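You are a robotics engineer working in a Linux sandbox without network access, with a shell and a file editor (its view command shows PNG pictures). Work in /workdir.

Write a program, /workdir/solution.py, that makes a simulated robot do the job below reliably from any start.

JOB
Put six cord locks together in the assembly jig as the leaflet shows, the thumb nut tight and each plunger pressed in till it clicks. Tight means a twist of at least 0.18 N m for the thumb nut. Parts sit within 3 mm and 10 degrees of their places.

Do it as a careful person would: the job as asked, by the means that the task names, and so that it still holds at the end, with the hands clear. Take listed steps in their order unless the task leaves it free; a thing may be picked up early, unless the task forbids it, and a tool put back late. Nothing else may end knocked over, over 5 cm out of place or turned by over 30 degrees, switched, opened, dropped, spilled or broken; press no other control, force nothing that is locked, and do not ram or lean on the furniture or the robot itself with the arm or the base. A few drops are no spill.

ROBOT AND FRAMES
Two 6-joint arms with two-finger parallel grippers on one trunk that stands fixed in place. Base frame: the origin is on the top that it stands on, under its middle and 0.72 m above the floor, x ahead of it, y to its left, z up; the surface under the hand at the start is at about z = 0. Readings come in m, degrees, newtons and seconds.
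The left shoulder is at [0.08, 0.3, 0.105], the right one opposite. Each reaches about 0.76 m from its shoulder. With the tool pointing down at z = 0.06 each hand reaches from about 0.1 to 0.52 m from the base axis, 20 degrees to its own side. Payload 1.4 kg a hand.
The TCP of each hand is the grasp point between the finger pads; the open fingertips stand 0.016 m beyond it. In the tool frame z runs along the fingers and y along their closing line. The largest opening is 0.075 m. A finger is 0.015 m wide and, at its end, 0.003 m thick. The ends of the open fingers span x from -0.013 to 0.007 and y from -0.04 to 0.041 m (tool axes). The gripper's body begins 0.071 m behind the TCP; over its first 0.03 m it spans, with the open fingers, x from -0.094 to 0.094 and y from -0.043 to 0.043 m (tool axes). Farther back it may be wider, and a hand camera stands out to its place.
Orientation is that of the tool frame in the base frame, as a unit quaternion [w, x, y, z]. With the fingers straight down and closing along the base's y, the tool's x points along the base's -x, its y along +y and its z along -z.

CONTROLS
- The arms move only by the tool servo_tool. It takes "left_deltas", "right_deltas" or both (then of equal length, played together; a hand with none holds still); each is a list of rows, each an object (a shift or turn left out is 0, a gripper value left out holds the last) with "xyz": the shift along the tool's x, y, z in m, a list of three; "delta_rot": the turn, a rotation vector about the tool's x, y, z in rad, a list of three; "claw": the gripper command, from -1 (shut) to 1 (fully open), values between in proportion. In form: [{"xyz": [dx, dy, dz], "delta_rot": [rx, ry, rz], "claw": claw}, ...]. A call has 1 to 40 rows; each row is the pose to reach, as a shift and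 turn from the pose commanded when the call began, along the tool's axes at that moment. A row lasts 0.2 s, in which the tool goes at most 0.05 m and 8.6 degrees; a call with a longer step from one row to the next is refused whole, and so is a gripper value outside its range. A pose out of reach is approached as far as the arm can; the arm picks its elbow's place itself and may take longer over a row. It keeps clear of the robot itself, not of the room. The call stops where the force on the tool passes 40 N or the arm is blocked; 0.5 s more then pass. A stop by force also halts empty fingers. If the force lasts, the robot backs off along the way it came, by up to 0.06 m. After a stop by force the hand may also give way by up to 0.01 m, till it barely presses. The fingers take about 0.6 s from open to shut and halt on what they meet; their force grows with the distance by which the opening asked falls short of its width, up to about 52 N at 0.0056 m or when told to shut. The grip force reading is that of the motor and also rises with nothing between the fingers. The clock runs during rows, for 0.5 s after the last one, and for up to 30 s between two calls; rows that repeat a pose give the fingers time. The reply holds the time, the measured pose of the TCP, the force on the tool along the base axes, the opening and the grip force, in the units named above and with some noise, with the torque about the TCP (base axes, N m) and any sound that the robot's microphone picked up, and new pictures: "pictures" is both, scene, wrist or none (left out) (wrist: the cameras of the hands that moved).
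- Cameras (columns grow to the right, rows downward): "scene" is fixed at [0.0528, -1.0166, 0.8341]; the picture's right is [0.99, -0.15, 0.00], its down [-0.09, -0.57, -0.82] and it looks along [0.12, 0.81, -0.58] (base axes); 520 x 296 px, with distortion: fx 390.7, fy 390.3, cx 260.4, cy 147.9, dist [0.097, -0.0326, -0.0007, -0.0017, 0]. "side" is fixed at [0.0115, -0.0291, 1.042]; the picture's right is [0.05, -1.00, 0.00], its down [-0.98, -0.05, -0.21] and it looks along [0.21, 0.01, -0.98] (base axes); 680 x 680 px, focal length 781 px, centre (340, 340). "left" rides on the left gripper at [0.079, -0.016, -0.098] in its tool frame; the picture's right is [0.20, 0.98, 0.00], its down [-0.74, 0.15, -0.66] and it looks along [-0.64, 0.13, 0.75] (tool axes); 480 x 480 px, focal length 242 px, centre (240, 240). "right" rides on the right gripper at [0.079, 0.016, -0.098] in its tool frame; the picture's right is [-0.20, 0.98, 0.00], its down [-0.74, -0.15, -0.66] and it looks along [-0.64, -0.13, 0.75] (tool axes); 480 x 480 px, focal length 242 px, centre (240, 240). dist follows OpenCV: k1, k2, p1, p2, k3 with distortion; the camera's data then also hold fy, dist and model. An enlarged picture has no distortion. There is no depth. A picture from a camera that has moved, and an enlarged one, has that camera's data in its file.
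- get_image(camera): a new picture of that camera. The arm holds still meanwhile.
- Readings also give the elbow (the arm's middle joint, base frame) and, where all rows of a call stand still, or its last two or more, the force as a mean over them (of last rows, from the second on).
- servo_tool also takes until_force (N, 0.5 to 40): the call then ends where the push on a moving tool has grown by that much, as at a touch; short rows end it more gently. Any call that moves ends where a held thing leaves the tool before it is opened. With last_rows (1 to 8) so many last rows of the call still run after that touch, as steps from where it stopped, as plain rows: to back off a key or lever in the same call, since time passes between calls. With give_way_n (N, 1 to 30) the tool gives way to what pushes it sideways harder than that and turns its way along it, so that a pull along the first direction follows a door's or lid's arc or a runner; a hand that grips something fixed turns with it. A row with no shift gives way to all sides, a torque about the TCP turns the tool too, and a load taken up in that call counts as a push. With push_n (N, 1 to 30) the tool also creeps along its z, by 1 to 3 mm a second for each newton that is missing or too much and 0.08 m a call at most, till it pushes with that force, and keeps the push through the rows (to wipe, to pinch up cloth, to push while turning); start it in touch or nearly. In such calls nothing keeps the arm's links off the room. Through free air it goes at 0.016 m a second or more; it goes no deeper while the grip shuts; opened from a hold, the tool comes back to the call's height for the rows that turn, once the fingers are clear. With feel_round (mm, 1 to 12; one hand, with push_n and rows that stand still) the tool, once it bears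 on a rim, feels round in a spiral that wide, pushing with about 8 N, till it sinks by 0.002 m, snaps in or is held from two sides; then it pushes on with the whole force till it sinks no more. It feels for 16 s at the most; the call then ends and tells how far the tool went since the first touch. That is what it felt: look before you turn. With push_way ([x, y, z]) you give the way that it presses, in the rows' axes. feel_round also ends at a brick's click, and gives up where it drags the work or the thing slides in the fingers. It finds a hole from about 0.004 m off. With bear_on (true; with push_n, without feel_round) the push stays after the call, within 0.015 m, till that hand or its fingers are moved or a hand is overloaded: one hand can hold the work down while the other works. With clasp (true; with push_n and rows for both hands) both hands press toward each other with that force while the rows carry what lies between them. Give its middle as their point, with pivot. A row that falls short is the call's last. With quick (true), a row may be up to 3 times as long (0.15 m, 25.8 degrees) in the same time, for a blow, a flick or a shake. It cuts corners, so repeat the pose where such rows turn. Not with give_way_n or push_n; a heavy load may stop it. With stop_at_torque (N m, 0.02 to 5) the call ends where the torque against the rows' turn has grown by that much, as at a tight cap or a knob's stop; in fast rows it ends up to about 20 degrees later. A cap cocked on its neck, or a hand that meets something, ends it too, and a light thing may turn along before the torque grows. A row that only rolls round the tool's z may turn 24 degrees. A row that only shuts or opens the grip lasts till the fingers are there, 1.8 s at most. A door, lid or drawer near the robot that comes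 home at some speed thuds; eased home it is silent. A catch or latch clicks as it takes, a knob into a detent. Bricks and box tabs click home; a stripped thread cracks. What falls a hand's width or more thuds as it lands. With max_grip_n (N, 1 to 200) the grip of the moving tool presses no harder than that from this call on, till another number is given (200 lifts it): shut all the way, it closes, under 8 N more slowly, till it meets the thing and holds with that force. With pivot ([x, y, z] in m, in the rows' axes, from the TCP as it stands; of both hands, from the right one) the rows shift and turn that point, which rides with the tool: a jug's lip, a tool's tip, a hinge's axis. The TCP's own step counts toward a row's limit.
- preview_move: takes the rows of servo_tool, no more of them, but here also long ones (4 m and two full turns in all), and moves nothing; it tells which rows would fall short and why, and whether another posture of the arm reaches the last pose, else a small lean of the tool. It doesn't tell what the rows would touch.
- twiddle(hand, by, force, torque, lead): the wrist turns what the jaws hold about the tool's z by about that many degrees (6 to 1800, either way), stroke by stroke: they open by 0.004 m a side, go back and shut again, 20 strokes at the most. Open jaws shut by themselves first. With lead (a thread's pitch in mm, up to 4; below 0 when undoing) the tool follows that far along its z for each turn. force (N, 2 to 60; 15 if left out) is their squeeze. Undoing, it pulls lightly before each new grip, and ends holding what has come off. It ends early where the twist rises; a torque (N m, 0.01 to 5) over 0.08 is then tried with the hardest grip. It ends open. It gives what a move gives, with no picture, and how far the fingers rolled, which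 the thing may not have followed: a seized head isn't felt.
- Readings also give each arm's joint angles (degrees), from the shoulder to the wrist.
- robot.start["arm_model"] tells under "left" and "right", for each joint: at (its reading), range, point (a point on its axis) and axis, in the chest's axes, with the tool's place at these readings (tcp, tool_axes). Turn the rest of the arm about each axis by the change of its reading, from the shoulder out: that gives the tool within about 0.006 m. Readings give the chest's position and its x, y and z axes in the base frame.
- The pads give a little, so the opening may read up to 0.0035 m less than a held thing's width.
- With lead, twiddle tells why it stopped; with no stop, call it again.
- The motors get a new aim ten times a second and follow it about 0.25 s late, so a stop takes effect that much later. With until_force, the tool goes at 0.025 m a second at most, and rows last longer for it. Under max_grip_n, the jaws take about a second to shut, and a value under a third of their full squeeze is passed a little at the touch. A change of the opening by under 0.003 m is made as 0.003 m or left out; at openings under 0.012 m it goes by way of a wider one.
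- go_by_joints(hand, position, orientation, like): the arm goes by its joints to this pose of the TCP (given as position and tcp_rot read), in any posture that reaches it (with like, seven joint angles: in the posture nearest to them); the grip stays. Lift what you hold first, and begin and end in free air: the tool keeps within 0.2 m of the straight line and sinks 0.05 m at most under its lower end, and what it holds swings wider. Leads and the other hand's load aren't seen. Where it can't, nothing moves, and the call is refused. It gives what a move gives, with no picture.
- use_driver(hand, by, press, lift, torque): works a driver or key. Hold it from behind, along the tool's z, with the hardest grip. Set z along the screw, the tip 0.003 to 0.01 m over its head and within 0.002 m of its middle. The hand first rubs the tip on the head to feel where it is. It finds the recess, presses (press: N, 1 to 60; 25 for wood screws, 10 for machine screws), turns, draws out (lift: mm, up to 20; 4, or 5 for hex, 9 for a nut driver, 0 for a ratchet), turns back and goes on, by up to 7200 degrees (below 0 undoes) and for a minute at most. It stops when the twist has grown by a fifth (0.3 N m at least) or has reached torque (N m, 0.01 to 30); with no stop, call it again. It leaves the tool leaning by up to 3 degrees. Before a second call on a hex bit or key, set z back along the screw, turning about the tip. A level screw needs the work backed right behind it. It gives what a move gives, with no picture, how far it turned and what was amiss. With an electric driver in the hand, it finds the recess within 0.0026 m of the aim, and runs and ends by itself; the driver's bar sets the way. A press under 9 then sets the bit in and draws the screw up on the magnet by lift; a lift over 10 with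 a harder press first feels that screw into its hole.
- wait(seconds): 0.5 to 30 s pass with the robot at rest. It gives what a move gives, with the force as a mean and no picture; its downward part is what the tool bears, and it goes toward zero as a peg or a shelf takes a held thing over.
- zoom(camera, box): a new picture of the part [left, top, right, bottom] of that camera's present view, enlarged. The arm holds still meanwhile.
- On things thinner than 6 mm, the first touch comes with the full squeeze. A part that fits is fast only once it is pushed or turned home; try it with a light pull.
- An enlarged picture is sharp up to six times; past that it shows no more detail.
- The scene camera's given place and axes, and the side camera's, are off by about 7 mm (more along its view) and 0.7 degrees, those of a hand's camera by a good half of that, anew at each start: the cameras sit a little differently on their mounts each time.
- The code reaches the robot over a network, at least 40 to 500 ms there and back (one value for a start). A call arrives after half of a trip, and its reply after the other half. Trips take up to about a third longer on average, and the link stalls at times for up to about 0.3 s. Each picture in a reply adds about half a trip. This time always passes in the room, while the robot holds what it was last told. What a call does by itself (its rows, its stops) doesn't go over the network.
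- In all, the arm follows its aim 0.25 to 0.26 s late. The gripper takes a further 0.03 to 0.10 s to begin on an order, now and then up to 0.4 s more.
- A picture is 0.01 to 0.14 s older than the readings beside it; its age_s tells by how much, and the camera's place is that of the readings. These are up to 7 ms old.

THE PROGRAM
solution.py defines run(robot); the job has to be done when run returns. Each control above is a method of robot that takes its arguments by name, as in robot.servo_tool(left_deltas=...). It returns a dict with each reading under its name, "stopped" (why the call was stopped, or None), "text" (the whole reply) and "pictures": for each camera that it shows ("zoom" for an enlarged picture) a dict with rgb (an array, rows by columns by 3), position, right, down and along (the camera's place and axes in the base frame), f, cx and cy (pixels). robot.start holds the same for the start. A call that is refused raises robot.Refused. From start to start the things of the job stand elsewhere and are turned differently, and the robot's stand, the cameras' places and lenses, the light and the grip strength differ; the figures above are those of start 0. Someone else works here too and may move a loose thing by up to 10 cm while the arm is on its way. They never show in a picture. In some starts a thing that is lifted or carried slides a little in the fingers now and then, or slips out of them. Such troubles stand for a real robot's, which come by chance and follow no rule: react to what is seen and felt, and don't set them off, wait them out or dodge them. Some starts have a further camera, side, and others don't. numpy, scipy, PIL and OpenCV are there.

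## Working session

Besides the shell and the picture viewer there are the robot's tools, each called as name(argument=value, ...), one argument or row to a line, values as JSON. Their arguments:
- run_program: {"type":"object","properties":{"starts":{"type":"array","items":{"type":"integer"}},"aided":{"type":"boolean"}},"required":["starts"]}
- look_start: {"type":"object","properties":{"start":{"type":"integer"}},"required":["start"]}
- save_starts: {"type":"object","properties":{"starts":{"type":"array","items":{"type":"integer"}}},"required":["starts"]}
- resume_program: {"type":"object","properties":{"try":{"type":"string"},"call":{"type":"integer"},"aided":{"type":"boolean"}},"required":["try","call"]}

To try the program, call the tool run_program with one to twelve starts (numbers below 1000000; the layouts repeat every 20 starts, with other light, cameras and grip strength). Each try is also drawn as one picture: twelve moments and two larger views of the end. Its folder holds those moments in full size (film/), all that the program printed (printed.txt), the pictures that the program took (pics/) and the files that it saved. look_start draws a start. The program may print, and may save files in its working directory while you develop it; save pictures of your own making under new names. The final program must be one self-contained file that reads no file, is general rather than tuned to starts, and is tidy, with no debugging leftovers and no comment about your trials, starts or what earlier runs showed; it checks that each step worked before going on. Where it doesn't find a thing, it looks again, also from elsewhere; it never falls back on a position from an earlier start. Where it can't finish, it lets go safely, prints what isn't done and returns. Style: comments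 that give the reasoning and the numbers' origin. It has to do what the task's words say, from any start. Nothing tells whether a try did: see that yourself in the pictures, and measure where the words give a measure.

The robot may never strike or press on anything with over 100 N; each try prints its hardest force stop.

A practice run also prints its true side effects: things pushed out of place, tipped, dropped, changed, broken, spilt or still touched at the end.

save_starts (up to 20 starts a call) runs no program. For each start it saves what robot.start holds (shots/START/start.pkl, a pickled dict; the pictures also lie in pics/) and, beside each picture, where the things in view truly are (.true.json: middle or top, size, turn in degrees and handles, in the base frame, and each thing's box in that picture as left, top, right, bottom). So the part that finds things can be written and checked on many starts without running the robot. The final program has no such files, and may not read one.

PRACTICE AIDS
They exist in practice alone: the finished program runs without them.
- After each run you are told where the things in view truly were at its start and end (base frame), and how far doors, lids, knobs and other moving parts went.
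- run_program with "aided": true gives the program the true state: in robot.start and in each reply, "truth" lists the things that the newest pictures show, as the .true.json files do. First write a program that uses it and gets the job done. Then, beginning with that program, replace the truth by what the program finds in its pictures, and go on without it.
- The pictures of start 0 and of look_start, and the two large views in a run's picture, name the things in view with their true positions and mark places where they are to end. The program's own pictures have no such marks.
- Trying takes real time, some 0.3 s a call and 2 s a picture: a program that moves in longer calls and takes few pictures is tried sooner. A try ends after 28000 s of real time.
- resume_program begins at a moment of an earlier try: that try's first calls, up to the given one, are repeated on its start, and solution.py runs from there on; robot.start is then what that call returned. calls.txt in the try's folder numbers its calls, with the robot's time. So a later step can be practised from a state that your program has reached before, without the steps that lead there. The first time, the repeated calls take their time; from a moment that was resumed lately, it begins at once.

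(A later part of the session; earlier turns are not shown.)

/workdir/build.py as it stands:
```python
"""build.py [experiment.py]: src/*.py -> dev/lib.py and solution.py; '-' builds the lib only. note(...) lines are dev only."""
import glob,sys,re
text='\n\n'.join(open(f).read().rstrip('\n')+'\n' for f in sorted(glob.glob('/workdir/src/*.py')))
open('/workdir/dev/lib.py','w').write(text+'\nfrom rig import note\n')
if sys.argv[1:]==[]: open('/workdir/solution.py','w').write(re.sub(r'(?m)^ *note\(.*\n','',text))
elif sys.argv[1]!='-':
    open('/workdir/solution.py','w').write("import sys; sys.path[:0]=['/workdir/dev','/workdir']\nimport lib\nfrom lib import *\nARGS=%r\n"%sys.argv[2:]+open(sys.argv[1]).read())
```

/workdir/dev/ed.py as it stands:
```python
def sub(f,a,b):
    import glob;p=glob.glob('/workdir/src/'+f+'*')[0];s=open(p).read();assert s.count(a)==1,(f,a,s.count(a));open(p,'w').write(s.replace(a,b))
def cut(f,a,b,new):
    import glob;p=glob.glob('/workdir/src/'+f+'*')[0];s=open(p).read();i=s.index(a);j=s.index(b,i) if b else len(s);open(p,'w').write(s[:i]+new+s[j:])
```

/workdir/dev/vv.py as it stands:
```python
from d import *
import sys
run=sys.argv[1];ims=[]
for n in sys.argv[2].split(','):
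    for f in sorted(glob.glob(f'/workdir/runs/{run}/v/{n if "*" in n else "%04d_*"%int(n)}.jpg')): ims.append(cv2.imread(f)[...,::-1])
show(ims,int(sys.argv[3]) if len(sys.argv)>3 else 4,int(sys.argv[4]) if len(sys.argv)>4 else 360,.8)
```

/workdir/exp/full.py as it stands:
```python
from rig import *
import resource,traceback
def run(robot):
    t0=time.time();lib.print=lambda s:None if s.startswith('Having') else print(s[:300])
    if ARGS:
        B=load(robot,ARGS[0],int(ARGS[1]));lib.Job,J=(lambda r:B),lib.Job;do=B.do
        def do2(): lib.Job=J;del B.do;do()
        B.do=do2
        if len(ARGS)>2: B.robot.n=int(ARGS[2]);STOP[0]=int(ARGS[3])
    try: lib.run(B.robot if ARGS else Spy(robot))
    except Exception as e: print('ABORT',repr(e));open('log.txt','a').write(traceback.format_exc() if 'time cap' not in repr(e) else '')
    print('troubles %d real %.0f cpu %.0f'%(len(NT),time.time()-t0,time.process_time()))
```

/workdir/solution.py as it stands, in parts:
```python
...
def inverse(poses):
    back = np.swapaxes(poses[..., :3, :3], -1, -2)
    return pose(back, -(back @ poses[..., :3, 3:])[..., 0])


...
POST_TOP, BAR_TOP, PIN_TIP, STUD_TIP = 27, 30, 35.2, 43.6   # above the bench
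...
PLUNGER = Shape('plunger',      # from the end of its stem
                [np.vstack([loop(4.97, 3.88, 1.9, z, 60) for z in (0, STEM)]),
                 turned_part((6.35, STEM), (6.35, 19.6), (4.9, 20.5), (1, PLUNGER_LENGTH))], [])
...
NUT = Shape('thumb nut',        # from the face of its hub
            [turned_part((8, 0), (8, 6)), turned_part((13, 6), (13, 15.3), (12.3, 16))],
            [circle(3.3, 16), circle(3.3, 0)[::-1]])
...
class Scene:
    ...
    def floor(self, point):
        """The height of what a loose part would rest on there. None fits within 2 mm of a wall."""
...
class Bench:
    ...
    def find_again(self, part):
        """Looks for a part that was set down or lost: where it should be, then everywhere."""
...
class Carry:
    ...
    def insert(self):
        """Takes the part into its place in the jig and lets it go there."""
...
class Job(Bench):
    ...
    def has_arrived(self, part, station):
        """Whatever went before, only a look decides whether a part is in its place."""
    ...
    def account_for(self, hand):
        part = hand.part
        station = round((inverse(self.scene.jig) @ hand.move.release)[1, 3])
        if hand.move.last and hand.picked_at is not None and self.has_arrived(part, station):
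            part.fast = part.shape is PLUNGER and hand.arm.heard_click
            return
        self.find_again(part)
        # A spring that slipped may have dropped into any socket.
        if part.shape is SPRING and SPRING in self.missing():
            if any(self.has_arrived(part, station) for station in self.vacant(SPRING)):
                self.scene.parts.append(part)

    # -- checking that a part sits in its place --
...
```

resume_program(
  try="065_start7094",
  call=407,
)

```text
start 7094: the program ran to its end; ended at 2830 s after 1216 calls; force stops 0; side effects: lock nut is still touched; picture: runs/069_start7094/film.png
truly, at the start (base frame, m): keeper bar middle [0.438, 0.184, 0.006], turned -89.0 degrees; cord lock ball middle [0.49, 0.199, 0.01], turned 130.0 degrees; cord lock ball middle [0.387, 0.033, 0.01], turned 85.0 degrees; small spring middle [0.474, -0.097, 0.005], turned 37.0 degrees; cord lock ball middle [0.241, 0.244, 0.01], turned 178.0 degrees; cord lock ball middle [0.16, -0.01, 0.01], turned 82.0 degrees; cord lock ball middle [0.495, 0.074, 0.01], turned 149.0 degrees; cord lock ball middle [0.297, 0.259, 0.01], turned -169.0 degrees; thumb nut middle [0.134, -0.144, 0.008], turned 137.0 degrees; loose plunger middle [0.309, -0.03, 0.006], turned 162.0 degrees; loose plunger middle [0.47, -0.185, 0.006], turned -9.0 degrees; loose plunger middle [0.444, -0.005, 0.006], turned -149.0 degrees; loose plunger middle [0.21, -0.146, 0.006], turned -152.0 degrees; loose plunger middle [0.309, 0.048, 0.006], turned 106.0 degrees; loose plunger middle [0.198, 0.056, 0.006], turned -75.0 degrees; sample tube middle [0.377, -0.282, 0.033], turned 47.0 degrees
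truly, at the end (base frame, m): keeper bar middle [0.27, 0.022, 0.024], turned 90.0 degrees; cord lock ball middle [0.27, -0.083, 0.019], turned 90.0 degrees; small spring middle [0.1, -0.053, 0.005], turned -144.0 degrees; cord lock ball middle [0.27, 0.063, 0.019], turned 91.0 degrees; small spring middle [0.474, -0.097, 0.005], turned 37.0 degrees; cord lock ball middle [0.27, 0.095, 0.019], turned 90.0 degrees; cord lock ball middle [0.27, -0.019, 0.019], turned 90.0 degrees; small spring middle [0.208, 0.173, 0.005], turned 72.0 degrees; cord lock ball middle [0.27, -0.051, 0.019], turned 91.0 degrees; cord lock ball middle [0.27, 0.127, 0.019], turned 90.0 degrees; small spring middle [0.212, -0.086, 0.005], turned -5.0 degrees; thumb nut middle [0.168, -0.03, 0.026], turned 179.0 degrees; loose plunger middle [0.309, -0.03, 0.006], turned 162.0 degrees; loose plunger middle [0.47, -0.185, 0.006], turned -9.0 degrees; loose plunger middle [0.444, -0.005, 0.006], turned -149.0 degrees; loose plunger middle [0.21, -0.146, 0.006], turned -152.0 degrees
{'A': [1, 1, 1, 0, 0, 1, 1, 0, 0, 1], 'B': [1, 1, 1, 0, 1, 1, 1, 0], 'C': [1, 0, 0, 1, 1, 0, 0, 0, 1], 'D': [1, 1, 0, 0, 1, 0, 0, 0, 1, 1]}
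```

```bash
cd /workdir; python3 build.py; grep -E " (at|RES|feel|trouble) " runs/069_start7094/log.txt | grep -v "trouble no" | sed 's/  */ /g' | cut -c1-230 | awk '/ at /{a=$0;next} /RES/{print $3,$4,a;next} {if(n++<5)print}'
```

```text
A True 429 at [-0.11 0.33 -0.72] 0.30
B True 449 at [-1.03 0.6 -1.47] -1.00
C True 457 at [-0.35 0.91 -1.41] 5.50
467 feel chest axes: [[1.0, 0.0, 0.0], [0.0, 1.0, 0.0], [0.0, 0.0, 1.0]] [-1.31 -1.16 -0.86]
D True 469 at [-1.36 -0.38 -0.76] 2.90
A True 489 at [-0.47 -1.24 0.78] 4.40
504 trouble something is in the way of the right hand
C False 535 at [3. 1.28 4.8 ] 9.50
572 feel chest axes: [[1.0, 0.0, 0.0], [0.0, 1.0, 0.0], [0.0, 0.0, 1.0]] [-0.28 0.69 -3.87]
D True 574 at [ 0.2 1.34 -3.32] 3.00
A True 594 at [0.11 0.3 0.47] 2.20
B True 606 at [ 0.28 0.12 -1.44] 4.30
C False 626 at [1.12 0.81 5.49] 15.60
660 feel chest axes: [[1.0, 0.0, 0.0], [0.0, 1.0, 0.0], [0.0, 0.0, 1.0]] [0.62 1.46 5.19]
D False 662 at [0.87 0.84 3.92] 16.80
A False 701 at [-0.47 -1.02 4.33] 10.20
B True 734 at [ 0.35 0.47 -1.11] 2.20
C True 742 at [ 0.7 0.23 -0.75] 3.70
756 feel chest axes: [[1.0, 0.0, 0.0], [0.0, 1.0, 0.0], [0.0, 0.0, 1.0]] [-0.91 -1.23 5.7 ]
D False 758 at [-1.02 -1.37 4.59] 20.90
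A False 793 at [-1.12 -0.23 4.35] 13.40
B False 830 at [0.4 2.1 3.75] 8.90
C True 864 at [ 0.93 -0.12 -1.41] 2.50
D True 878 at [-1.37 1.11 -1.61] 8.50
A True 886 at [-0.08 -0.38 0.26] 5.60
B True 902 at [-0.28 -0.93 0.35] 8.70
C False 910 at [ 0.14 -0.3 7.68] 13.90
D False 943 at [-1.94 -0.61 2.88] 18.50
A True 973 at [ 0.24 0.47 -1.52] 3.40
B True 989 at [ 1.43 -0.18 -0.39] -0.20
C False 1003 at [ 1.58 -0.95 4.36] 16.30
D False 1037 at [-0.69 -1.76 3.73] 15.10
A False 1067 at [-0.58 -0.67 4.44] 10.10
B True 1104 at [ 0.04 0.24 -0.18] 1.70
C False 1112 at [0.52 2. 3.88] 14.30
D False 1147 at [-2.34 -0.48 3.49] 15.40
A False 1172 at [ 0.19 -1.26 4.15] 15.90
B False 1214 at [-0.35 -1.15 4.06] 8.20
C True 1240 at [-0.07 0.69 -0.44] 0.20
D True 1256 at [-0.6 1.86 -3.03] 7.20
A True 1264 at [-0.32 0.88 -1.56] 2.30
D True 1622 at [ 0.44 0.22 -5.03] 2.20
```

```bash
cd /workdir && W=150 ./lg 069_start7094 1264 1420 "track\|down" | head -60
```

```text
1264 hold 24.50 0.71 [-0.04 -0.01 -0. ] [0.02 -0.04 0. ]
1264 at [-0.32 0.88 -1.56] 2.30
1264 RES A True [0.69 0.12 0. ]
1265 lag [1.14 -1.26 10.52]
1266 trouble a part has slipped out of the right hand
1268 lag [-0.62 -0.49 -1.32]
1271 inspect [257.88 8.34 94.84] 30.00 ('thumb nut', ([267.65, 21.01, 42.98]), (90.0), np.float64(0.29))
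1272 inspect [267.65 21.01 42.98] 43.60 ('thumb nut', ([265.58, 31.24, 56.58]), (90.0), np.float64(0.27))
1273 inspect [265.58 31.24 56.58] 30.00 ('thumb nut', ([266.79, 23.71, 43. ]), (90.0), np.float64(0.27))
1273 move thumb nut [266.79 23.71 43. ] 25.58 right False [-1. -0. -0.]
1278 lag [0.17 0.49 0.51]
1279 lag [-0.18 0. 0.51]
1282 trouble a part has slipped out of the right hand
1284 lag [-0.33 1.37 0.92]
1287 inspect [266.78 23.25 65.3 ] 43.60 ('thumb nut', ([266.05, 31.94, 56.58]), (89.0), np.float64(0.33))
1288 move thumb nut [266.05 31.94 56.58] 27.14 right False [-1. 0. 0.]
1293 lag [-0.47 -0.37 1.12]
1294 lag [-0.36 -1.61 0.44]
1295 lag [0.56 -1.36 1.47]
1296 lag [0.04 -1.55 2. ]
1297 lag [-0.19 -1.45 1.53]
1299 trouble the fingers don't have the thumb nut
1301 lag [1.34 -0.46 0.85]
1304 inspect [266.51 31.89 56.79] 30.00 ('thumb nut', ([266.67, 22.46, 43. ]), (90.0), np.float64(0.36))
1305 inspect [266.67 22.46 43. ] 43.60 ('thumb nut', ([266.35, 32.68, 56.58]), (90.0), np.float64(0.31))
1306 inspect [266.35 32.68 56.58] 30.00 ('thumb nut', ([266.51, 22.5 , 43. ]), (90.0), np.float64(0.36))
1306 move thumb nut [266.51 22.5 43. ] 31.26 right False [-1. 0. -0.]
1310 lag [-0.95 0.11 -0.21]
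1312 lag [-2.14 -2.21 -0.46]
1313 lag [-0.95 -2.2 0.37]
1314 lag [-1.09 -2.73 -0.44]
1317 trouble a part has slipped out of the right hand
1319 lag [-1.47 -2.25 -0.33]
1377 inspect [268.8 -126.12 0. ] 8.00 ('spring', ([275.07, -121.1 , 13. ]), (0.0), 0.7)
1378 inspect [275.07 -121.1 13. ] 5.00 ('spring', ([275.65, -121.23, 10. ]), (0.0), 0.7)
1392 inspect [268.65 -32.12 0. ] 30.00 ('plunger', ([268.5 , -36.42, 40.6 ]), (0.0), np.float64(0.27))
1396 inspect [268.57 15.88 0. ] 30.00 ('thumb nut', ([270.4 , 21.02, 38. ]), (0.0), np.float64(0.34))
1397 inspect [270.4 21.02 38. ] 43.60 ('thumb nut', ([268.64, 26.07, 51.6 ]), (179.0), np.float64(0.33))
1397 move thumb nut [268.64 26.07 51.6 ] 30.82 right False [0. 0. -1.]
1407 lag [0.68 -0.23 1. ]
1410 lag [-0.09 0.32 0.66]
1412 lag [0.38 0.61 1.11]
1414 lag [0.42 -0.17 0.03]
1416 lag [0.35 1.29 1.99]
1418 lag [0.29 0.26 0.85]
```

```bash
cd /workdir/dev; python3 vv.py 069_start7094 '1264,1271,1273,1396,1377,1378' 6 260; cd ..; for f in runs/05[78]_*/log.txt runs/065_*/log.txt; do awk '/ move /{n=($3=="thumb")} n&&/ measure /{printf "%s ",$3} END{print ""}' $f; done | tr '\n' ';'
```

```text
0.03 0.03 0.00 0.62 0.68 0.75 ;0.04 0.05 0.76 0.56 0.62 ;0.04 0.08 0.65 0.67 0.63 ;0.03 0.56 0.59 0.61 ;0.63 0.73 0.75 ;0.09 0.58 0.58 0.76 ;0.63 0.57 0.76 ;0.04 0.04 0.54 0.62 0.74 ;0.65 0.64 0.73 ;0.09 0.64 0.59 0.79 ;0.05 0.70 0.68 0.61 ;0.08 ;0.63 0.68 0.65 ;0.71 0.69 0.76 ;0.06 0.04 0.67 0.66 0.76 ;0.59 0.62 0.81 ;0.01 0.65 0.69 0.80 ;0.71 0.61 0.61 ;0.69 0.59 0.85 ;0.71 0.68 0.62 ;0.54 0.63 0.64 ;0.69 0.63 0.89 ;0.73 0.60 0.80 ;0.07 0.52 0.61 0.77 ;0.66 0.56 0.89 ;0.70 0.61 0.88 ;0.03 0.59 0.63 0.67 ;0.69 0.59 0.55 ;0.60 0.66 0.73 ;0.00 0.07 0.02 0.73 0.53 0.75 ;0.10 0.62 0.70 0.67 ;0.04 0.05 0.09 0.53 0.59 0.78 ;0.56 0.70 0.72 ;0.12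 0.57 0.65 0.70 ;0.53 0.60 0.64 ;0.59 0.63 0.74 ;
```

View /workdir/v/a.png

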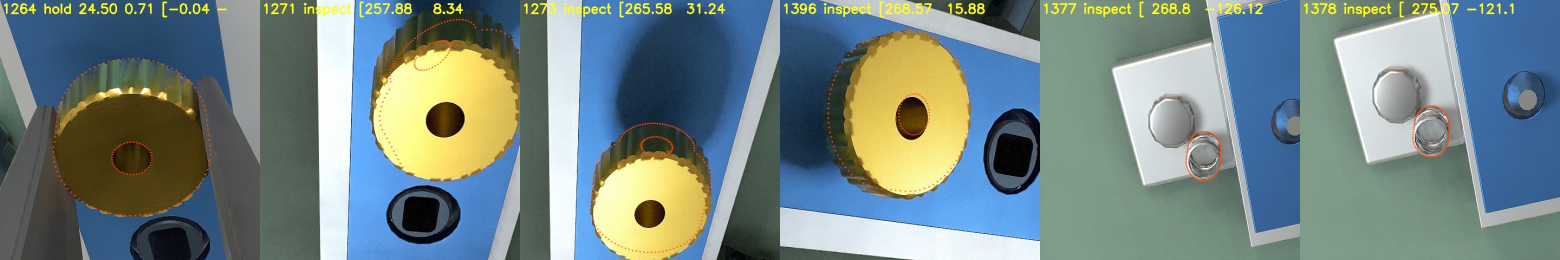

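```bash
cd /workdir && python3 - <<'E'
import sys; sys.path.insert(0,'dev')
from ed import sub
sub('m_','''        part = hand.part
        station = round((inverse(self.scene.jig) @ hand.move.release)[1, 3])
        if hand.move.last and hand.picked_at is not None and self.has_arrived(part, station):
            part.fast = part.shape is PLUNGER and hand.arm.heard_click
            return
        self.find_again(part)
        # A spring that slipped may have dropped into any socket.
''','''        part = hand.part
        station = round((inverse(self.scene.jig) @ hand.move.release)[1, 3])
        if hand.move.last and hand.picked_at is not None and self.has_arrived(part, station):
            part.fast = part.shape is PLUNGER and hand.arm.heard_click
            return
        # A nut that won't be lifted off the jig has caught in the thread.
        if part.shape is NUT and not hand.move.last and self.has_arrived(part, 0):
            return
        self.find_again(part)
        # A spring that slipped may have dropped into any socket.
''')
sub('m_','if part.shape is NUT and not hand.move.last and self.has_arrived(part, 0):','if part.shape is NUT and self.scene.floor(part.middle) > POST_TOP and self.has_arrived(part, 0):')
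E
python3 build.py; awk 'length>110' solution.py; python3 build.py exp/full.py
```

```text
(no output)
```

run_program(
  starts=[263412,274513,285614,296715,307816,318917,329018,340119,351207,362311,373414,384505],
)

```text
start 263412: the program ran to its end; ended at 2084 s after 1412 calls; force stops 0; side effects: none; picture: runs/070_start263412/film.png
truly, at the start (base frame, m): keeper bar middle [0.39, 0.098, 0.006], turned -90.0 degrees; cord lock ball middle [0.465, 0.237, 0.01], turned 68.0 degrees; cord lock ball middle [0.311, 0.264, 0.01], turned -1.0 degrees; cord lock ball middle [0.071, 0.117, 0.01], turned 143.0 degrees; cord lock ball middle [0.208, 0.163, 0.01], turned -3.0 degrees; cord lock ball middle [0.042, -0.121, 0.01], turned 46.0 degrees; cord lock ball middle [0.263, 0.119, 0.01], turned 94.0 degrees; thumb nut middle [0.431, -0.266, 0.008], turned -55.0 degrees; loose plunger middle [0.193, -0.26, 0.006], turned -87.0 degrees; loose plunger middle [0.26, -0.004, 0.006], turned 113.0 degrees; loose plunger middle [0.44, 0.042, 0.006], turned -5.0 degrees; loose plunger middle [0.331, -0.029, 0.006], turned 124.0 degrees; loose plunger middle [0.128, -0.101, 0.006], turned -28.0 degrees; sample tube middle [0.393, -0.332, 0.033], turned -172.0 degrees; sample tube middle [0.327, -0.332, 0.033], turned 47.0 degrees; sample tube middle [0.393, -0.4, 0.033], turned 94.0 degrees
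truly, at the end (base frame, m): keeper bar middle [0.22, -0.028, 0.024], turned -90.0 degrees; cord lock ball middle [0.22, -0.101, 0.019], turned 93.0 degrees; cord lock ball middle [0.22, -0.068, 0.019], turned -90.0 degrees; cord lock ball middle [0.22, 0.013, 0.019], turned 89.0 degrees; cord lock ball middle [0.22, 0.046, 0.019], turned -89.0 degrees; cord lock ball middle [0.22, -0.132, 0.019], turned 90.0 degrees; cord lock ball middle [0.22, 0.077, 0.019], turned 90.0 degrees; thumb nut middle [0.22, -0.028, 0.038], turned -84.0 degrees; loose plunger middle [0.22, 0.077, 0.032], turned -91.0 degrees; loose plunger middle [0.22, -0.101, 0.032], turned 91.0 degrees; loose plunger middle [0.22, -0.068, 0.032], turned 90.0 degrees; loose plunger middle [0.22, -0.132, 0.032], turned -90.0 degrees; sample tube middle [0.261, -0.333, 0.033], turned -78.0 degrees; sample tube middle [0.327, -0.332, 0.033], turned 47.0 degrees; sample tube middle [0.261, -0.401, 0.033], turned 0.0 degrees; sample tube middle [0.195, -0.332, 0.033], turned 141.0 degrees
All six cord locks are put together.
troubles 1 real 2805 cpu 143

start 274513: the program ran to its end; ended at 1718 s after 1366 calls; force stops 0; side effects: none; picture: runs/070_start274513/film.png
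truly, at the start (base frame, m): keeper bar middle [0.44, 0.148, 0.006], turned -90.0 degrees; cord lock ball middle [0.394, 0.101, 0.01], turned -92.0 degrees; small spring middle [0.183, -0.137, 0.005], turned -2.0 degrees; cord lock ball middle [0.494, 0.243, 0.01], turned 100.0 degrees; small spring middle [0.437, -0.135, 0.005], turned -56.0 degrees; cord lock ball middle [0.502, 0.117, 0.01], turned -15.0 degrees; cord lock ball middle [0.171, 0.123, 0.01], turned -109.0 degrees; cord lock ball middle [0.309, 0.075, 0.01], turned 176.0 degrees; small spring middle [0.427, -0.208, 0.004], turned 93.0 degrees; cord lock ball middle [0.139, -0.122, 0.01], turned -52.0 degrees; small spring middle [0.48, -0.178, 0.005], turned 63.0 degrees; thumb nut middle [0.488, -0.218, 0.008], turned -136.0 degrees; loose plunger middle [0.208, 0.283, 0.006], turned -149.0 degrees; loose plunger middle [0.503, 0.026, 0.006], turned 68.0 degrees; loose plunger middle [0.198, -0.083, 0.006], turned 64.0 degrees; loose plunger middle [0.241, -0.181, 0.006], turned 14.0 degrees
truly, at the end (base frame, m): keeper bar middle [0.27, 0.022, 0.024], turned 90.0 degrees; cord lock ball middle [0.27, 0.095, 0.019], turned -90.0 degrees; small spring middle [0.27, -0.05, 0.016], turned 89.0 degrees; cord lock ball middle [0.27, -0.051, 0.019], turned -89.0 degrees; cord lock ball middle [0.27, -0.019, 0.019], turned -90.0 degrees; cord lock ball middle [0.27, 0.128, 0.019], turned -90.0 degrees; cord lock ball middle [0.27, 0.063, 0.019], turned 90.0 degrees; small spring middle [0.27, 0.096, 0.016], turned -118.0 degrees; cord lock ball middle [0.27, -0.083, 0.019], turned -90.0 degrees; small spring middle [0.269, 0.064, 0.016], turned 76.0 degrees; thumb nut middle [0.27, 0.022,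 0.038], turned 179.0 degrees; loose plunger middle [0.27, 0.128, 0.032], turned 90.0 degrees; loose plunger middle [0.27, 0.063, 0.032], turned -91.0 degrees; loose plunger middle [0.27, -0.083, 0.032], turned 91.0 degrees; loose plunger middle [0.27, -0.019, 0.032], turned -90.0 degrees; loose plunger middle [0.27, -0.051, 0.032], turned -88.0 degrees
All six cord locks are put together.
troubles 0 real 2483 cpu 124

start 285614: the program ran to its end; ended at 2045 s after 1359 calls; force stops 0; side effects: none; picture: runs/070_start285614/film.png
truly, at the start (base frame, m): keeper bar middle [0.438, 0.184, 0.006], turned -89.0 degrees; cord lock ball middle [0.49, 0.199, 0.01], turned 130.0 degrees; cord lock ball middle [0.387, 0.033, 0.01], turned 85.0 degrees; small spring middle [0.474, -0.097, 0.005], turned 37.0 degrees; cord lock ball middle [0.241, 0.244, 0.01], turned 178.0 degrees; cord lock ball middle [0.16, -0.01, 0.01], turned 82.0 degrees; cord lock ball middle [0.495, 0.074, 0.01], turned 149.0 degrees; cord lock ball middle [0.297, 0.259, 0.01], turned -169.0 degrees; thumb nut middle [0.134, -0.144, 0.008], turned 137.0 degrees; loose plunger middle [0.309, -0.03, 0.006], turned 162.0 degrees; loose plunger middle [0.47, -0.185, 0.006], turned -9.0 degrees; loose plunger middle [0.444, -0.005, 0.006], turned -149.0 degrees; loose plunger middle [0.21, -0.146, 0.006], turned -152.0 degrees; loose plunger middle [0.309, 0.048, 0.006], turned 106.0 degrees; loose plunger middle [0.198, 0.056, 0.006], turned -75.0 degrees; sample tube middle [0.377, -0.282, 0.033], turned 47.0 degrees
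truly, at the end (base frame, m): keeper bar middle [0.27, 0.023, 0.024], turned 90.0 degrees; cord lock ball middle [0.27, -0.082, 0.019], turned 90.0 degrees; cord lock ball middle [0.27, 0.064, 0.019], turned 90.0 degrees; small spring middle [0.27, 0.064, 0.016], turned -18.0 degrees; cord lock ball middle [0.27, 0.096, 0.019], turned 89.0 degrees; cord lock ball middle [0.27, -0.018, 0.019], turned 91.0 degrees; cord lock ball middle [0.27, -0.05, 0.019], turned 89.0 degrees; cord lock ball middle [0.27, 0.128, 0.019], turned 89.0 degrees; thumb nut middle [0.27, 0.023, 0.038], turned -75.0 degrees; loose plunger middle [0.27, -0.05, 0.032], turned -91.0 degrees; loose plunger middle [0.27, -0.082, 0.032], turned -90.0 degrees; loose plunger middle [0.27, -0.018, 0.032], turned 94.0 degrees; loose plunger middle [0.27, 0.064, 0.032], turned 91.0 degrees; loose plunger middle [0.27, 0.128, 0.032], turned 88.0 degrees; loose plunger middle [0.27, 0.096, 0.032], turned 89.0 degrees; sample tube middle [0.245, -0.351, 0.033], turned -31.0 degrees
All six cord locks are put together.
troubles 3 real 2824 cpu 122

start 296715: the program ran to its end; ended at 1848 s after 1440 calls; force stops 0; side effects: none; picture: runs/070_start296715/film.png
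truly, at the start (base frame, m): keeper bar middle [0.39, 0.148, 0.006], turned -90.0 degrees; cord lock ball middle [0.15, 0.098, 0.01], turned 45.0 degrees; small spring middle [0.315, 0.248, 0.01], turned -121.0 degrees; cord lock ball middle [0.161, 0.034, 0.01], turned -102.0 degrees; cord lock ball middle [0.187, 0.207, 0.01], turned 101.0 degrees; cord lock ball middle [0.12, 0.051, 0.01], turned 162.0 degrees; cord lock ball middle [0.26, -0.069, 0.01], turned -176.0 degrees; small spring middle [0.399, -0.117, 0.005], turned 87.0 degrees; cord lock ball middle [0.09, -0.054, 0.01], turned -40.0 degrees; thumb nut middle [0.438, -0.197, 0.008], turned -133.0 degrees; loose plunger middle [0.348, 0.342, 0.006], turned -29.0 degrees; loose plunger middle [0.417, -0.024, 0.006], turned -82.0 degrees; loose plunger middle [0.227, -0.149, 0.008], turned -119.0 degrees; loose plunger middle [0.449, -0.081, 0.006], turned -65.0 degrees; loose plunger middle [0.261, 0.001, 0.006], turned 6.0 degrees; loose plunger middle [0.388, -0.193, 0.006], turned -89.0 degrees
truly, at the end (base frame, m): keeper bar middle [0.219, 0.023, 0.024], turned -90.0 degrees; cord lock ball middle [0.22, 0.096, 0.019], turned 88.0 degrees; cord lock ball middle [0.22, 0.064, 0.019], turned -89.0 degrees; cord lock ball middle [0.22, 0.128, 0.019], turned 91.0 degrees; cord lock ball middle [0.22, -0.018, 0.019], turned -89.0 degrees; cord lock ball middle [0.22, -0.082, 0.019], turned -91.0 degrees; cord lock ball middle [0.22, -0.05, 0.019], turned -90.0 degrees; thumb nut middle [0.22, 0.022, 0.038], turned -12.0 degrees; loose plunger middle [0.22, 0.096, 0.032], turned 86.0 degrees; loose plunger middle [0.22, 0.064, 0.032], turned -88.0 degrees; loose plunger middle [0.22, 0.128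, 0.032], turned 91.0 degrees; loose plunger middle [0.22, -0.05, 0.032], turned 90.0 degrees; loose plunger middle [0.22, -0.082, 0.032], turned 88.0 degrees; loose plunger middle [0.22, -0.018, 0.032], turned -90.0 degrees; sample tube middle [0.261, -0.351, 0.033], turned 0.0 degrees; sample tube middle [0.261, -0.283, 0.033], turned -78.0 degrees
All six cord locks are put together.
troubles 2 real 2668 cpu 129

start 307816: the program ran to its end; ended at 1674 s after 1224 calls; force stops 0; side effects: none; picture: runs/070_start307816/film.png
truly, at the start (base frame, m): keeper bar middle [0.44, 0.148, 0.006], turned -90.0 degrees; cord lock ball middle [0.312, 0.209, 0.01], turned 114.0 degrees; small spring middle [0.497, -0.193, 0.005], turned 39.0 degrees; cord lock ball middle [0.413, 0.321, 0.01], turned 140.0 degrees; small spring middle [0.447, -0.179, 0.005], turned -103.0 degrees; cord lock ball middle [0.225, 0.077, 0.01], turned -161.0 degrees; cord lock ball middle [0.344, 0.021, 0.01], turned -24.0 degrees; cord lock ball middle [0.451, -0.035, 0.01], turned -170.0 degrees; cord lock ball middle [0.158, 0.049, 0.01], turned -89.0 degrees; thumb nut middle [0.153, -0.172, 0.008], turned -83.0 degrees; loose plunger middle [0.261, 0.28, 0.006], turned 160.0 degrees; loose plunger middle [0.2, -0.042, 0.006], turned 131.0 degrees; loose plunger middle [0.448, -0.072, 0.006], turned 152.0 degrees; loose plunger middle [0.48, -0.226, 0.006], turned 116.0 degrees; loose plunger middle [0.499, -0.093, 0.006], turned -31.0 degrees; loose plunger middle [0.235, -0.217, 0.006], turned -108.0 degrees
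truly, at the end (base frame, m): keeper bar middle [0.27, 0.023, 0.024], turned 90.0 degrees; cord lock ball middle [0.27, 0.128, 0.019], turned 89.0 degrees; cord lock ball middle [0.27, -0.082, 0.019], turned 90.0 degrees; cord lock ball middle [0.27, 0.064, 0.019], turned -91.0 degrees; cord lock ball middle [0.27, -0.018, 0.019], turned -90.0 degrees; cord lock ball middle [0.27, -0.05, 0.019], turned -91.0 degrees; cord lock ball middle [0.27, 0.096, 0.019], turned -90.0 degrees; thumb nut middle [0.27, 0.023, 0.038], turned -38.0 degrees; loose plunger middle [0.27, 0.128, 0.032], turned 89.0 degrees; loose plunger middle [0.27, -0.082, 0.032], turned -90.0 degrees; loose plunger middle [0.27, -0.018, 0.032], turned -90.0 degrees; loose plunger middle [0.27, 0.064, 0.032], turned -90.0 degrees; loose plunger middle [0.27, 0.096, 0.032], turned -89.0 degrees; loose plunger middle [0.27, -0.05, 0.032], turned -91.0 degrees; sample tube middle [0.245, -0.351, 0.033], turned -31.0 degrees; sample tube middle [0.245, -0.282, 0.033], turned 141.0 degrees
All six cord locks are put together.
troubles 1 real 2445 cpu 119

start 318917: the program ran to its end; ended at 2040 s after 1276 calls; force stops 0; side effects: none; picture: runs/070_start318917/film.png
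truly, at the start (base frame, m): keeper bar middle [0.439, 0.17, 0.006], turned -88.0 degrees; cord lock ball middle [0.21, 0.06, 0.01], turned 50.0 degrees; cord lock ball middle [0.233, 0.23, 0.01], turned 80.0 degrees; small spring middle [0.483, 0.098, 0.005], turned -51.0 degrees; cord lock ball middle [0.311, -0.164, 0.01], turned 95.0 degrees; cord lock ball middle [0.317, 0.072, 0.01], turned 95.0 degrees; small spring middle [0.303, 0.007, 0.005], turned 1.0 degrees; cord lock ball middle [0.204, 0.114, 0.01], turned 130.0 degrees; small spring middle [0.194, -0.035, 0.005], turned -109.0 degrees; cord lock ball middle [0.143, -0.075, 0.01], turned 57.0 degrees; small spring middle [0.399, 0.006, 0.004], turned -7.0 degrees; thumb nut middle [0.145, -0.155, 0.008], turned -116.0 degrees; loose plunger middle [0.347, 0.032, 0.006], turned 140.0 degrees; loose plunger middle [0.472, -0.093, 0.006], turned 161.0 degrees; loose plunger middle [0.473, -0.19, 0.006], turned -117.0 degrees; loose plunger middle [0.499, 0.176, 0.006], turned 176.0 degrees
truly, at the end (base frame, m): keeper bar middle [0.27, 0.023, 0.024], turned 90.0 degrees; cord lock ball middle [0.27, 0.063, 0.019], turned 87.0 degrees; cord lock ball middle [0.27, -0.018, 0.019], turned -91.0 degrees; small spring middle [0.269, 0.063, 0.016], turned 133.0 degrees; cord lock ball middle [0.27, -0.051, 0.019], turned 91.0 degrees; cord lock ball middle [0.27, 0.127, 0.019], turned 87.0 degrees; small spring middle [0.27, -0.019, 0.016], turned 92.0 degrees; cord lock ball middle [0.27, 0.095, 0.019], turned 89.0 degrees; small spring middle [0.271, -0.05, 0.016], turned 177.0 degrees; cord lock ball middle [0.27, -0.083, 0.019], turned 89.0 degrees; small spring middle [0.27, 0.126, 0.016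], turned 176.0 degrees; thumb nut middle [0.27, 0.023, 0.038], turned 152.0 degrees; loose plunger middle [0.27, -0.083, 0.032], turned 89.0 degrees; loose plunger middle [0.27, -0.018, 0.032], turned 89.0 degrees; loose plunger middle [0.27, -0.051, 0.032], turned -89.0 degrees; loose plunger middle [0.27, 0.063, 0.032], turned 87.0 degrees
All six cord locks are put together.
troubles 0 real 2751 cpu 132

start 329018: the program ran to its end; ended at 1625 s after 1207 calls; force stops 0; side effects: none; picture: runs/070_start329018/film.png
truly, at the start (base frame, m): keeper bar middle [0.403, 0.134, 0.006], turned 89.0 degrees; cord lock ball middle [0.182, 0.362, 0.01], turned 91.0 degrees; small spring middle [0.331, 0.183, 0.01], turned -65.0 degrees; cord lock ball middle [0.13, 0.212, 0.01], turned 100.0 degrees; small spring middle [0.185, 0.089, 0.005], turned 18.0 degrees; cord lock ball middle [0.325, 0.077, 0.009], turned -5.0 degrees; small spring middle [0.063, -0.135, 0.005], turned -34.0 degrees; cord lock ball middle [0.433, -0.125, 0.01], turned -52.0 degrees; small spring middle [0.251, -0.187, 0.005], turned 116.0 degrees; cord lock ball middle [0.425, -0.044, 0.01], turned -11.0 degrees; small spring middle [0.088, 0.068, 0.005], turned 177.0 degrees; cord lock ball middle [0.257, 0.059, 0.01], turned -58.0 degrees; small spring middle [0.163, 0.036, 0.005], turned 141.0 degrees; thumb nut middle [0.21, -0.173, 0.008], turned -43.0 degrees; loose plunger middle [0.446, 0.199, 0.006], turned -111.0 degrees; loose plunger middle [0.102, -0.105, 0.006], turned -123.0 degrees
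truly, at the end (base frame, m): keeper bar middle [0.22, 0.072, 0.024], turned 90.0 degrees; cord lock ball middle [0.22, 0.032, 0.019], turned -89.0 degrees; cord lock ball middle [0.22, 0.178, 0.019], turned 90.0 degrees; small spring middle [0.22, 0.115, 0.016], turned 104.0 degrees; cord lock ball middle [0.22, 0.146, 0.019], turned 90.0 degrees; small spring middle [0.22, 0.144, 0.016], turned -134.0 degrees; cord lock ball middle [0.22, 0.0, 0.019], turned -88.0 degrees; small spring middle [0.22, -0.033, 0.016], turned 175.0 degrees; cord lock ball middle [0.22, -0.032, 0.019], turned 91.0 degrees; small spring middle [0.219, 0.001, 0.016], turned 107.0 degrees; cord lock ball middle [0.22, 0.114, 0.019], turned -89.0 degrees; small spring middle [0.221, 0.032, 0.016], turned 166.0 degrees; thumb nut middle [0.22, 0.073, 0.038], turned -30.0 degrees; loose plunger middle [0.22, 0.146, 0.032], turned 91.0 degrees; loose plunger middle [0.22, 0.0, 0.032], turned -88.0 degrees; loose plunger middle [0.22, 0.178, 0.032], turned 92.0 degrees
All six cord locks are put together.
troubles 0 real 2461 cpu 127

start 340119: the program ran to its end; ended at 1676 s after 1135 calls; force stops 0; side effects: none; picture: runs/070_start340119/film.png
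truly, at the start (base frame, m): keeper bar middle [0.419, 0.113, 0.006], turned -92.0 degrees; cord lock ball middle [0.488, -0.126, 0.01], turned 115.0 degrees; small spring middle [0.479, 0.02, 0.005], turned -12.0 degrees; cord lock ball middle [0.159, 0.04, 0.01], turned -174.0 degrees; cord lock ball middle [0.323, -0.156, 0.01], turned -102.0 degrees; small spring middle [0.396, -0.074, 0.005], turned -110.0 degrees; cord lock ball middle [0.247, 0.223, 0.01], turned 14.0 degrees; small spring middle [0.302, -0.267, 0.005], turned 90.0 degrees; cord lock ball middle [0.268, -0.264, 0.01], turned 0.0 degrees; cord lock ball middle [0.441, -0.076, 0.01], turned -111.0 degrees; small spring middle [0.329, -0.317, 0.005], turned 174.0 degrees; thumb nut middle [0.23, -0.189, 0.008], turned -105.0 degrees; loose plunger middle [0.488, -0.201, 0.006], turned -130.0 degrees; loose plunger middle [0.179, -0.326, 0.006], turned 171.0 degrees; loose plunger middle [0.31, -0.202, 0.006], turned -176.0 degrees; loose plunger middle [0.198, -0.146, 0.006], turned 18.0 degrees
truly, at the end (base frame, m): keeper bar middle [0.27, -0.078, 0.024], turned -90.0 degrees; cord lock ball middle [0.27, -0.119, 0.019], turned 90.0 degrees; small spring middle [0.271, -0.006, 0.016], turned 45.0 degrees; cord lock ball middle [0.27, -0.005, 0.019], turned 90.0 degrees; cord lock ball middle [0.27, -0.151, 0.019], turned -92.0 degrees; small spring middle [0.271, -0.037, 0.016], turned -135.0 degrees; cord lock ball middle [0.27, 0.027, 0.019], turned -91.0 degrees; small spring middle [0.27, -0.118, 0.016], turned 79.0 degrees; cord lock ball middle [0.27, -0.183, 0.019], turned 89.0 degrees; cord lock ball middle [0.27, -0.037, 0.019], turned -90.0 degrees; thumb nut middle [0.27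, -0.078, 0.038], turned 23.0 degrees; loose plunger middle [0.27, -0.151, 0.032], turned -93.0 degrees; loose plunger middle [0.27, -0.005, 0.032], turned 89.0 degrees; loose plunger middle [0.27, -0.037, 0.032], turned -89.0 degrees; loose plunger middle [0.27, 0.027, 0.032], turned -91.0 degrees; loose plunger middle [0.27, -0.119, 0.032], turned -90.0 degrees
All six cord locks are put together.
troubles 0 real 2436 cpu 115

start 351207: the program ran to its end; ended at 2033 s after 1244 calls; force stops 0; side effects: none; picture: runs/070_start351207/film.png
truly, at the start (base frame, m): keeper bar middle [0.44, 0.148, 0.006], turned -90.0 degrees; cord lock ball middle [0.311, 0.053, 0.01], turned 68.0 degrees; cord lock ball middle [0.343, 0.38, 0.01], turned -151.0 degrees; cord lock ball middle [0.474, -0.021, 0.01], turned -96.0 degrees; small spring middle [0.443, -0.215, 0.005], turned 127.0 degrees; cord lock ball middle [0.225, 0.29, 0.01], turned -93.0 degrees; cord lock ball middle [0.218, 0.03, 0.01], turned 176.0 degrees; cord lock ball middle [0.455, -0.113, 0.01], turned -152.0 degrees; small spring middle [0.503, -0.12, 0.005], turned 31.0 degrees; thumb nut middle [0.13, 0.049, 0.008], turned 103.0 degrees; loose plunger middle [0.195, -0.101, 0.006], turned -30.0 degrees; loose plunger middle [0.206, -0.026, 0.006], turned 119.0 degrees; loose plunger middle [0.498, 0.084, 0.006], turned 54.0 degrees; loose plunger middle [0.155, -0.214, 0.006], turned -148.0 degrees; loose plunger middle [0.289, -0.157, 0.006], turned -102.0 degrees; loose plunger middle [0.377, 0.033, 0.006], turned 173.0 degrees
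truly, at the end (base frame, m): keeper bar middle [0.27, 0.022, 0.024], turned 90.0 degrees; cord lock ball middle [0.27, 0.095, 0.019], turned -88.0 degrees; cord lock ball middle [0.27, -0.051, 0.019], turned 90.0 degrees; cord lock ball middle [0.27, -0.018, 0.019], turned -89.0 degrees; cord lock ball middle [0.27, 0.127, 0.019], turned 90.0 degrees; cord lock ball middle [0.27, 0.064, 0.019], turned 90.0 degrees; cord lock ball middle [0.27, -0.083, 0.019], turned -90.0 degrees; thumb nut middle [0.27, 0.022, 0.038], turned 29.0 degrees; loose plunger middle [0.27, -0.018, 0.032], turned -89.0 degrees; loose plunger middle [0.27, -0.083, 0.032], turned 91.0 degrees; loose plunger middle [0.27, 0.064, 0.032], turned -90.0 degrees; loose plunger middle [0.27, 0.095, 0.032], turned -88.0 degrees; loose plunger middle [0.27, -0.051, 0.032], turned -90.0 degrees; loose plunger middle [0.27, 0.127, 0.032], turned 92.0 degrees; sample tube middle [0.245, -0.351, 0.033], turned -31.0 degrees; sample tube middle [0.245, -0.282, 0.033], turned 141.0 degrees
All six cord locks are put together.
troubles 2 real 2681 cpu 116

start 362311: the program ran to its end; ended at 1669 s after 1248 calls; force stops 0; side effects: none; picture: runs/070_start362311/film.png
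truly, at the start (base frame, m): keeper bar middle [0.44, 0.148, 0.006], turned -90.0 degrees; cord lock ball middle [0.307, 0.104, 0.01], turned 173.0 degrees; small spring middle [0.496, 0.088, 0.005], turned -96.0 degrees; cord lock ball middle [0.499, 0.267, 0.01], turned 146.0 degrees; small spring middle [0.37, 0.138, 0.01], turned -22.0 degrees; cord lock ball middle [0.328, 0.053, 0.01], turned -110.0 degrees; small spring middle [0.487, -0.171, 0.005], turned 123.0 degrees; cord lock ball middle [0.204, 0.002, 0.01], turned 157.0 degrees; small spring middle [0.498, 0.131, 0.005], turned -155.0 degrees; cord lock ball middle [0.218, 0.213, 0.01], turned 65.0 degrees; small spring middle [0.216, 0.067, 0.005], turned 68.0 degrees; cord lock ball middle [0.259, 0.282, 0.01], turned 72.0 degrees; small spring middle [0.488, 0.003, 0.005], turned -56.0 degrees; thumb nut middle [0.168, -0.086, 0.008], turned 40.0 degrees; loose plunger middle [0.09, 0.011, 0.006], turned 162.0 degrees; loose plunger middle [0.125, -0.092, 0.006], turned -95.0 degrees
truly, at the end (base frame, m): keeper bar middle [0.27, 0.022, 0.024], turned -90.0 degrees; cord lock ball middle [0.27, 0.095, 0.019], turned 90.0 degrees; small spring middle [0.27, 0.096, 0.016], turned -46.0 degrees; cord lock ball middle [0.27, -0.083, 0.019], turned 91.0 degrees; small spring middle [0.269, 0.126, 0.016], turned 16.0 degrees; cord lock ball middle [0.27, 0.127, 0.019], turned 89.0 degrees; small spring middle [0.27, -0.083, 0.016], turned 94.0 degrees; cord lock ball middle [0.27, -0.019, 0.019], turned -89.0 degrees; small spring middle [0.27, -0.05, 0.016], turned 19.0 degrees; cord lock ball middle [0.27, 0.064, 0.019], turned -90.0 degrees; small spring middle [0.27, 0.064, 0.016], turned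 131.0 degrees; cord lock ball middle [0.27, -0.05, 0.019], turned -91.0 degrees; small spring middle [0.271, -0.02, 0.016], turned 5.0 degrees; thumb nut middle [0.27, 0.022, 0.038], turned 159.0 degrees; loose plunger middle [0.27, 0.064, 0.032], turned -89.0 degrees; loose plunger middle [0.27, 0.127, 0.032], turned -91.0 degrees
All six cord locks are put together.
troubles 1 real 2495 cpu 133

start 373414: the program ran to its end; ended at 2020 s after 1405 calls; force stops 0; side effects: none; picture: runs/070_start373414/film.png
truly, at the start (base frame, m): keeper bar middle [0.438, 0.184, 0.006], turned -89.0 degrees; cord lock ball middle [0.49, 0.199, 0.01], turned 130.0 degrees; cord lock ball middle [0.387, 0.033, 0.01], turned 85.0 degrees; small spring middle [0.474, -0.097, 0.005], turned 37.0 degrees; cord lock ball middle [0.241, 0.244, 0.01], turned 178.0 degrees; cord lock ball middle [0.16, -0.01, 0.01], turned 82.0 degrees; cord lock ball middle [0.495, 0.074, 0.01], turned 149.0 degrees; cord lock ball middle [0.297, 0.259, 0.01], turned -169.0 degrees; thumb nut middle [0.134, -0.144, 0.008], turned 137.0 degrees; loose plunger middle [0.309, -0.03, 0.006], turned 162.0 degrees; loose plunger middle [0.47, -0.185, 0.006], turned -9.0 degrees; loose plunger middle [0.444, -0.005, 0.006], turned -149.0 degrees; loose plunger middle [0.21, -0.146, 0.006], turned -152.0 degrees; loose plunger middle [0.309, 0.048, 0.006], turned 106.0 degrees; loose plunger middle [0.198, 0.056, 0.006], turned -75.0 degrees; sample tube middle [0.377, -0.282, 0.033], turned 47.0 degrees
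truly, at the end (base frame, m): keeper bar middle [0.27, 0.022, 0.024], turned 90.0 degrees; cord lock ball middle [0.27, -0.083, 0.019], turned 91.0 degrees; cord lock ball middle [0.27, 0.063, 0.019], turned 91.0 degrees; small spring middle [0.271, 0.064, 0.016], turned -165.0 degrees; cord lock ball middle [0.27, 0.095, 0.019], turned 90.0 degrees; cord lock ball middle [0.27, -0.019, 0.019], turned 89.0 degrees; cord lock ball middle [0.27, -0.051, 0.019], turned 90.0 degrees; cord lock ball middle [0.27, 0.127, 0.019], turned 90.0 degrees; thumb nut middle [0.27, 0.023, 0.038], turned 149.0 degrees; loose plunger middle [0.27, -0.051, 0.032], turned -89.0 degrees; loose plunger middle [0.27, -0.083, 0.032], turned -89.0 degrees; loose plunger middle [0.27, -0.019, 0.032], turned 89.0 degrees; loose plunger middle [0.27, 0.063, 0.032], turned -88.0 degrees; loose plunger middle [0.27, 0.095, 0.032], turned -91.0 degrees; loose plunger middle [0.27, 0.127, 0.032], turned 90.0 degrees; sample tube middle [0.245, -0.351, 0.033], turned -31.0 degrees
All six cord locks are put together.
troubles 1 real 2806 cpu 130

start 384505: the program ran to its end; ended at 1944 s after 1258 calls; force stops 0; side effects: none; picture: runs/070_start384505/film.png
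truly, at the start (base frame, m): keeper bar middle [0.431, 0.219, 0.006], turned -90.0 degrees; cord lock ball middle [0.199, 0.1, 0.01], turned 65.0 degrees; cord lock ball middle [0.495, 0.066, 0.01], turned 85.0 degrees; cord lock ball middle [0.197, 0.188, 0.01], turned -75.0 degrees; cord lock ball middle [0.493, 0.161, 0.01], turned 41.0 degrees; cord lock ball middle [0.2, 0.282, 0.01], turned 54.0 degrees; cord lock ball middle [0.323, -0.029, 0.01], turned -115.0 degrees; small spring middle [0.493, -0.083, 0.005], turned 76.0 degrees; thumb nut middle [0.195, 0.047, 0.008], turned 79.0 degrees; loose plunger middle [0.284, 0.26, 0.006], turned -178.0 degrees; loose plunger middle [0.218, -0.22, 0.006], turned 140.0 degrees; loose plunger middle [0.459, -0.127, 0.006], turned 100.0 degrees; loose plunger middle [0.494, -0.19, 0.006], turned -34.0 degrees; loose plunger middle [0.496, -0.143, 0.006], turned 80.0 degrees; loose plunger middle [0.196, -0.049, 0.006], turned -107.0 degrees; sample tube middle [0.377, -0.282, 0.033], turned 47.0 degrees
truly, at the end (base frame, m): keeper bar middle [0.269, 0.023, 0.024], turned 90.0 degrees; cord lock ball middle [0.27, 0.096, 0.019], turned 91.0 degrees; cord lock ball middle [0.27, -0.05, 0.019], turned -90.0 degrees; cord lock ball middle [0.27, 0.128, 0.019], turned -90.0 degrees; cord lock ball middle [0.27, -0.082, 0.019], turned -89.0 degrees; cord lock ball middle [0.27, 0.064, 0.019], turned -91.0 degrees; cord lock ball middle [0.27, -0.018, 0.019], turned -90.0 degrees; thumb nut middle [0.27, 0.022, 0.038], turned 109.0 degrees; loose plunger middle [0.27, 0.128, 0.032], turned -90.0 degrees; loose plunger middle [0.27, 0.064, 0.032], turned -92.0 degrees; loose plunger middle [0.27, -0.082, 0.032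], turned -89.0 degrees; loose plunger middle [0.27, -0.018, 0.032], turned -91.0 degrees; loose plunger middle [0.27, -0.05, 0.032], turned -90.0 degrees; loose plunger middle [0.27, 0.096, 0.032], turned 92.0 degrees; sample tube middle [0.245, -0.351, 0.033], turned -31.0 degrees; sample tube middle [0.311, -0.351, 0.033], turned 0.0 degrees
All six cord locks are put together.
troubles 2 real 2654 cpu 124
```

```bash
cd /workdir && python3 build.py; ./tr 070
```

```text
== 070_start263412: 1200 fingers don't have plunger;
== 070_start274513: 
== 070_start285614: 427 thumb nut doesn't go in;471 thumb nut doesn't go in;519 thumb nut doesn't go in;
== 070_start296715: 475 thumb nut doesn't go in;1185 a part has slipped out of left hand;
== 070_start307816: 240 ball isn't where it was;
== 070_start318917: 
== 070_start329018: 
== 070_start340119: 
== 070_start351207: 391 a part has slipped out of left hand;736 fingers don't have spring;
== 070_start362311: 978 right arm can't get there;
== 070_start373414: 756 a part has slipped out of right hand;
== 070_start384505: 396 thumb nut doesn't go in;1209 right arm can't get there;
```

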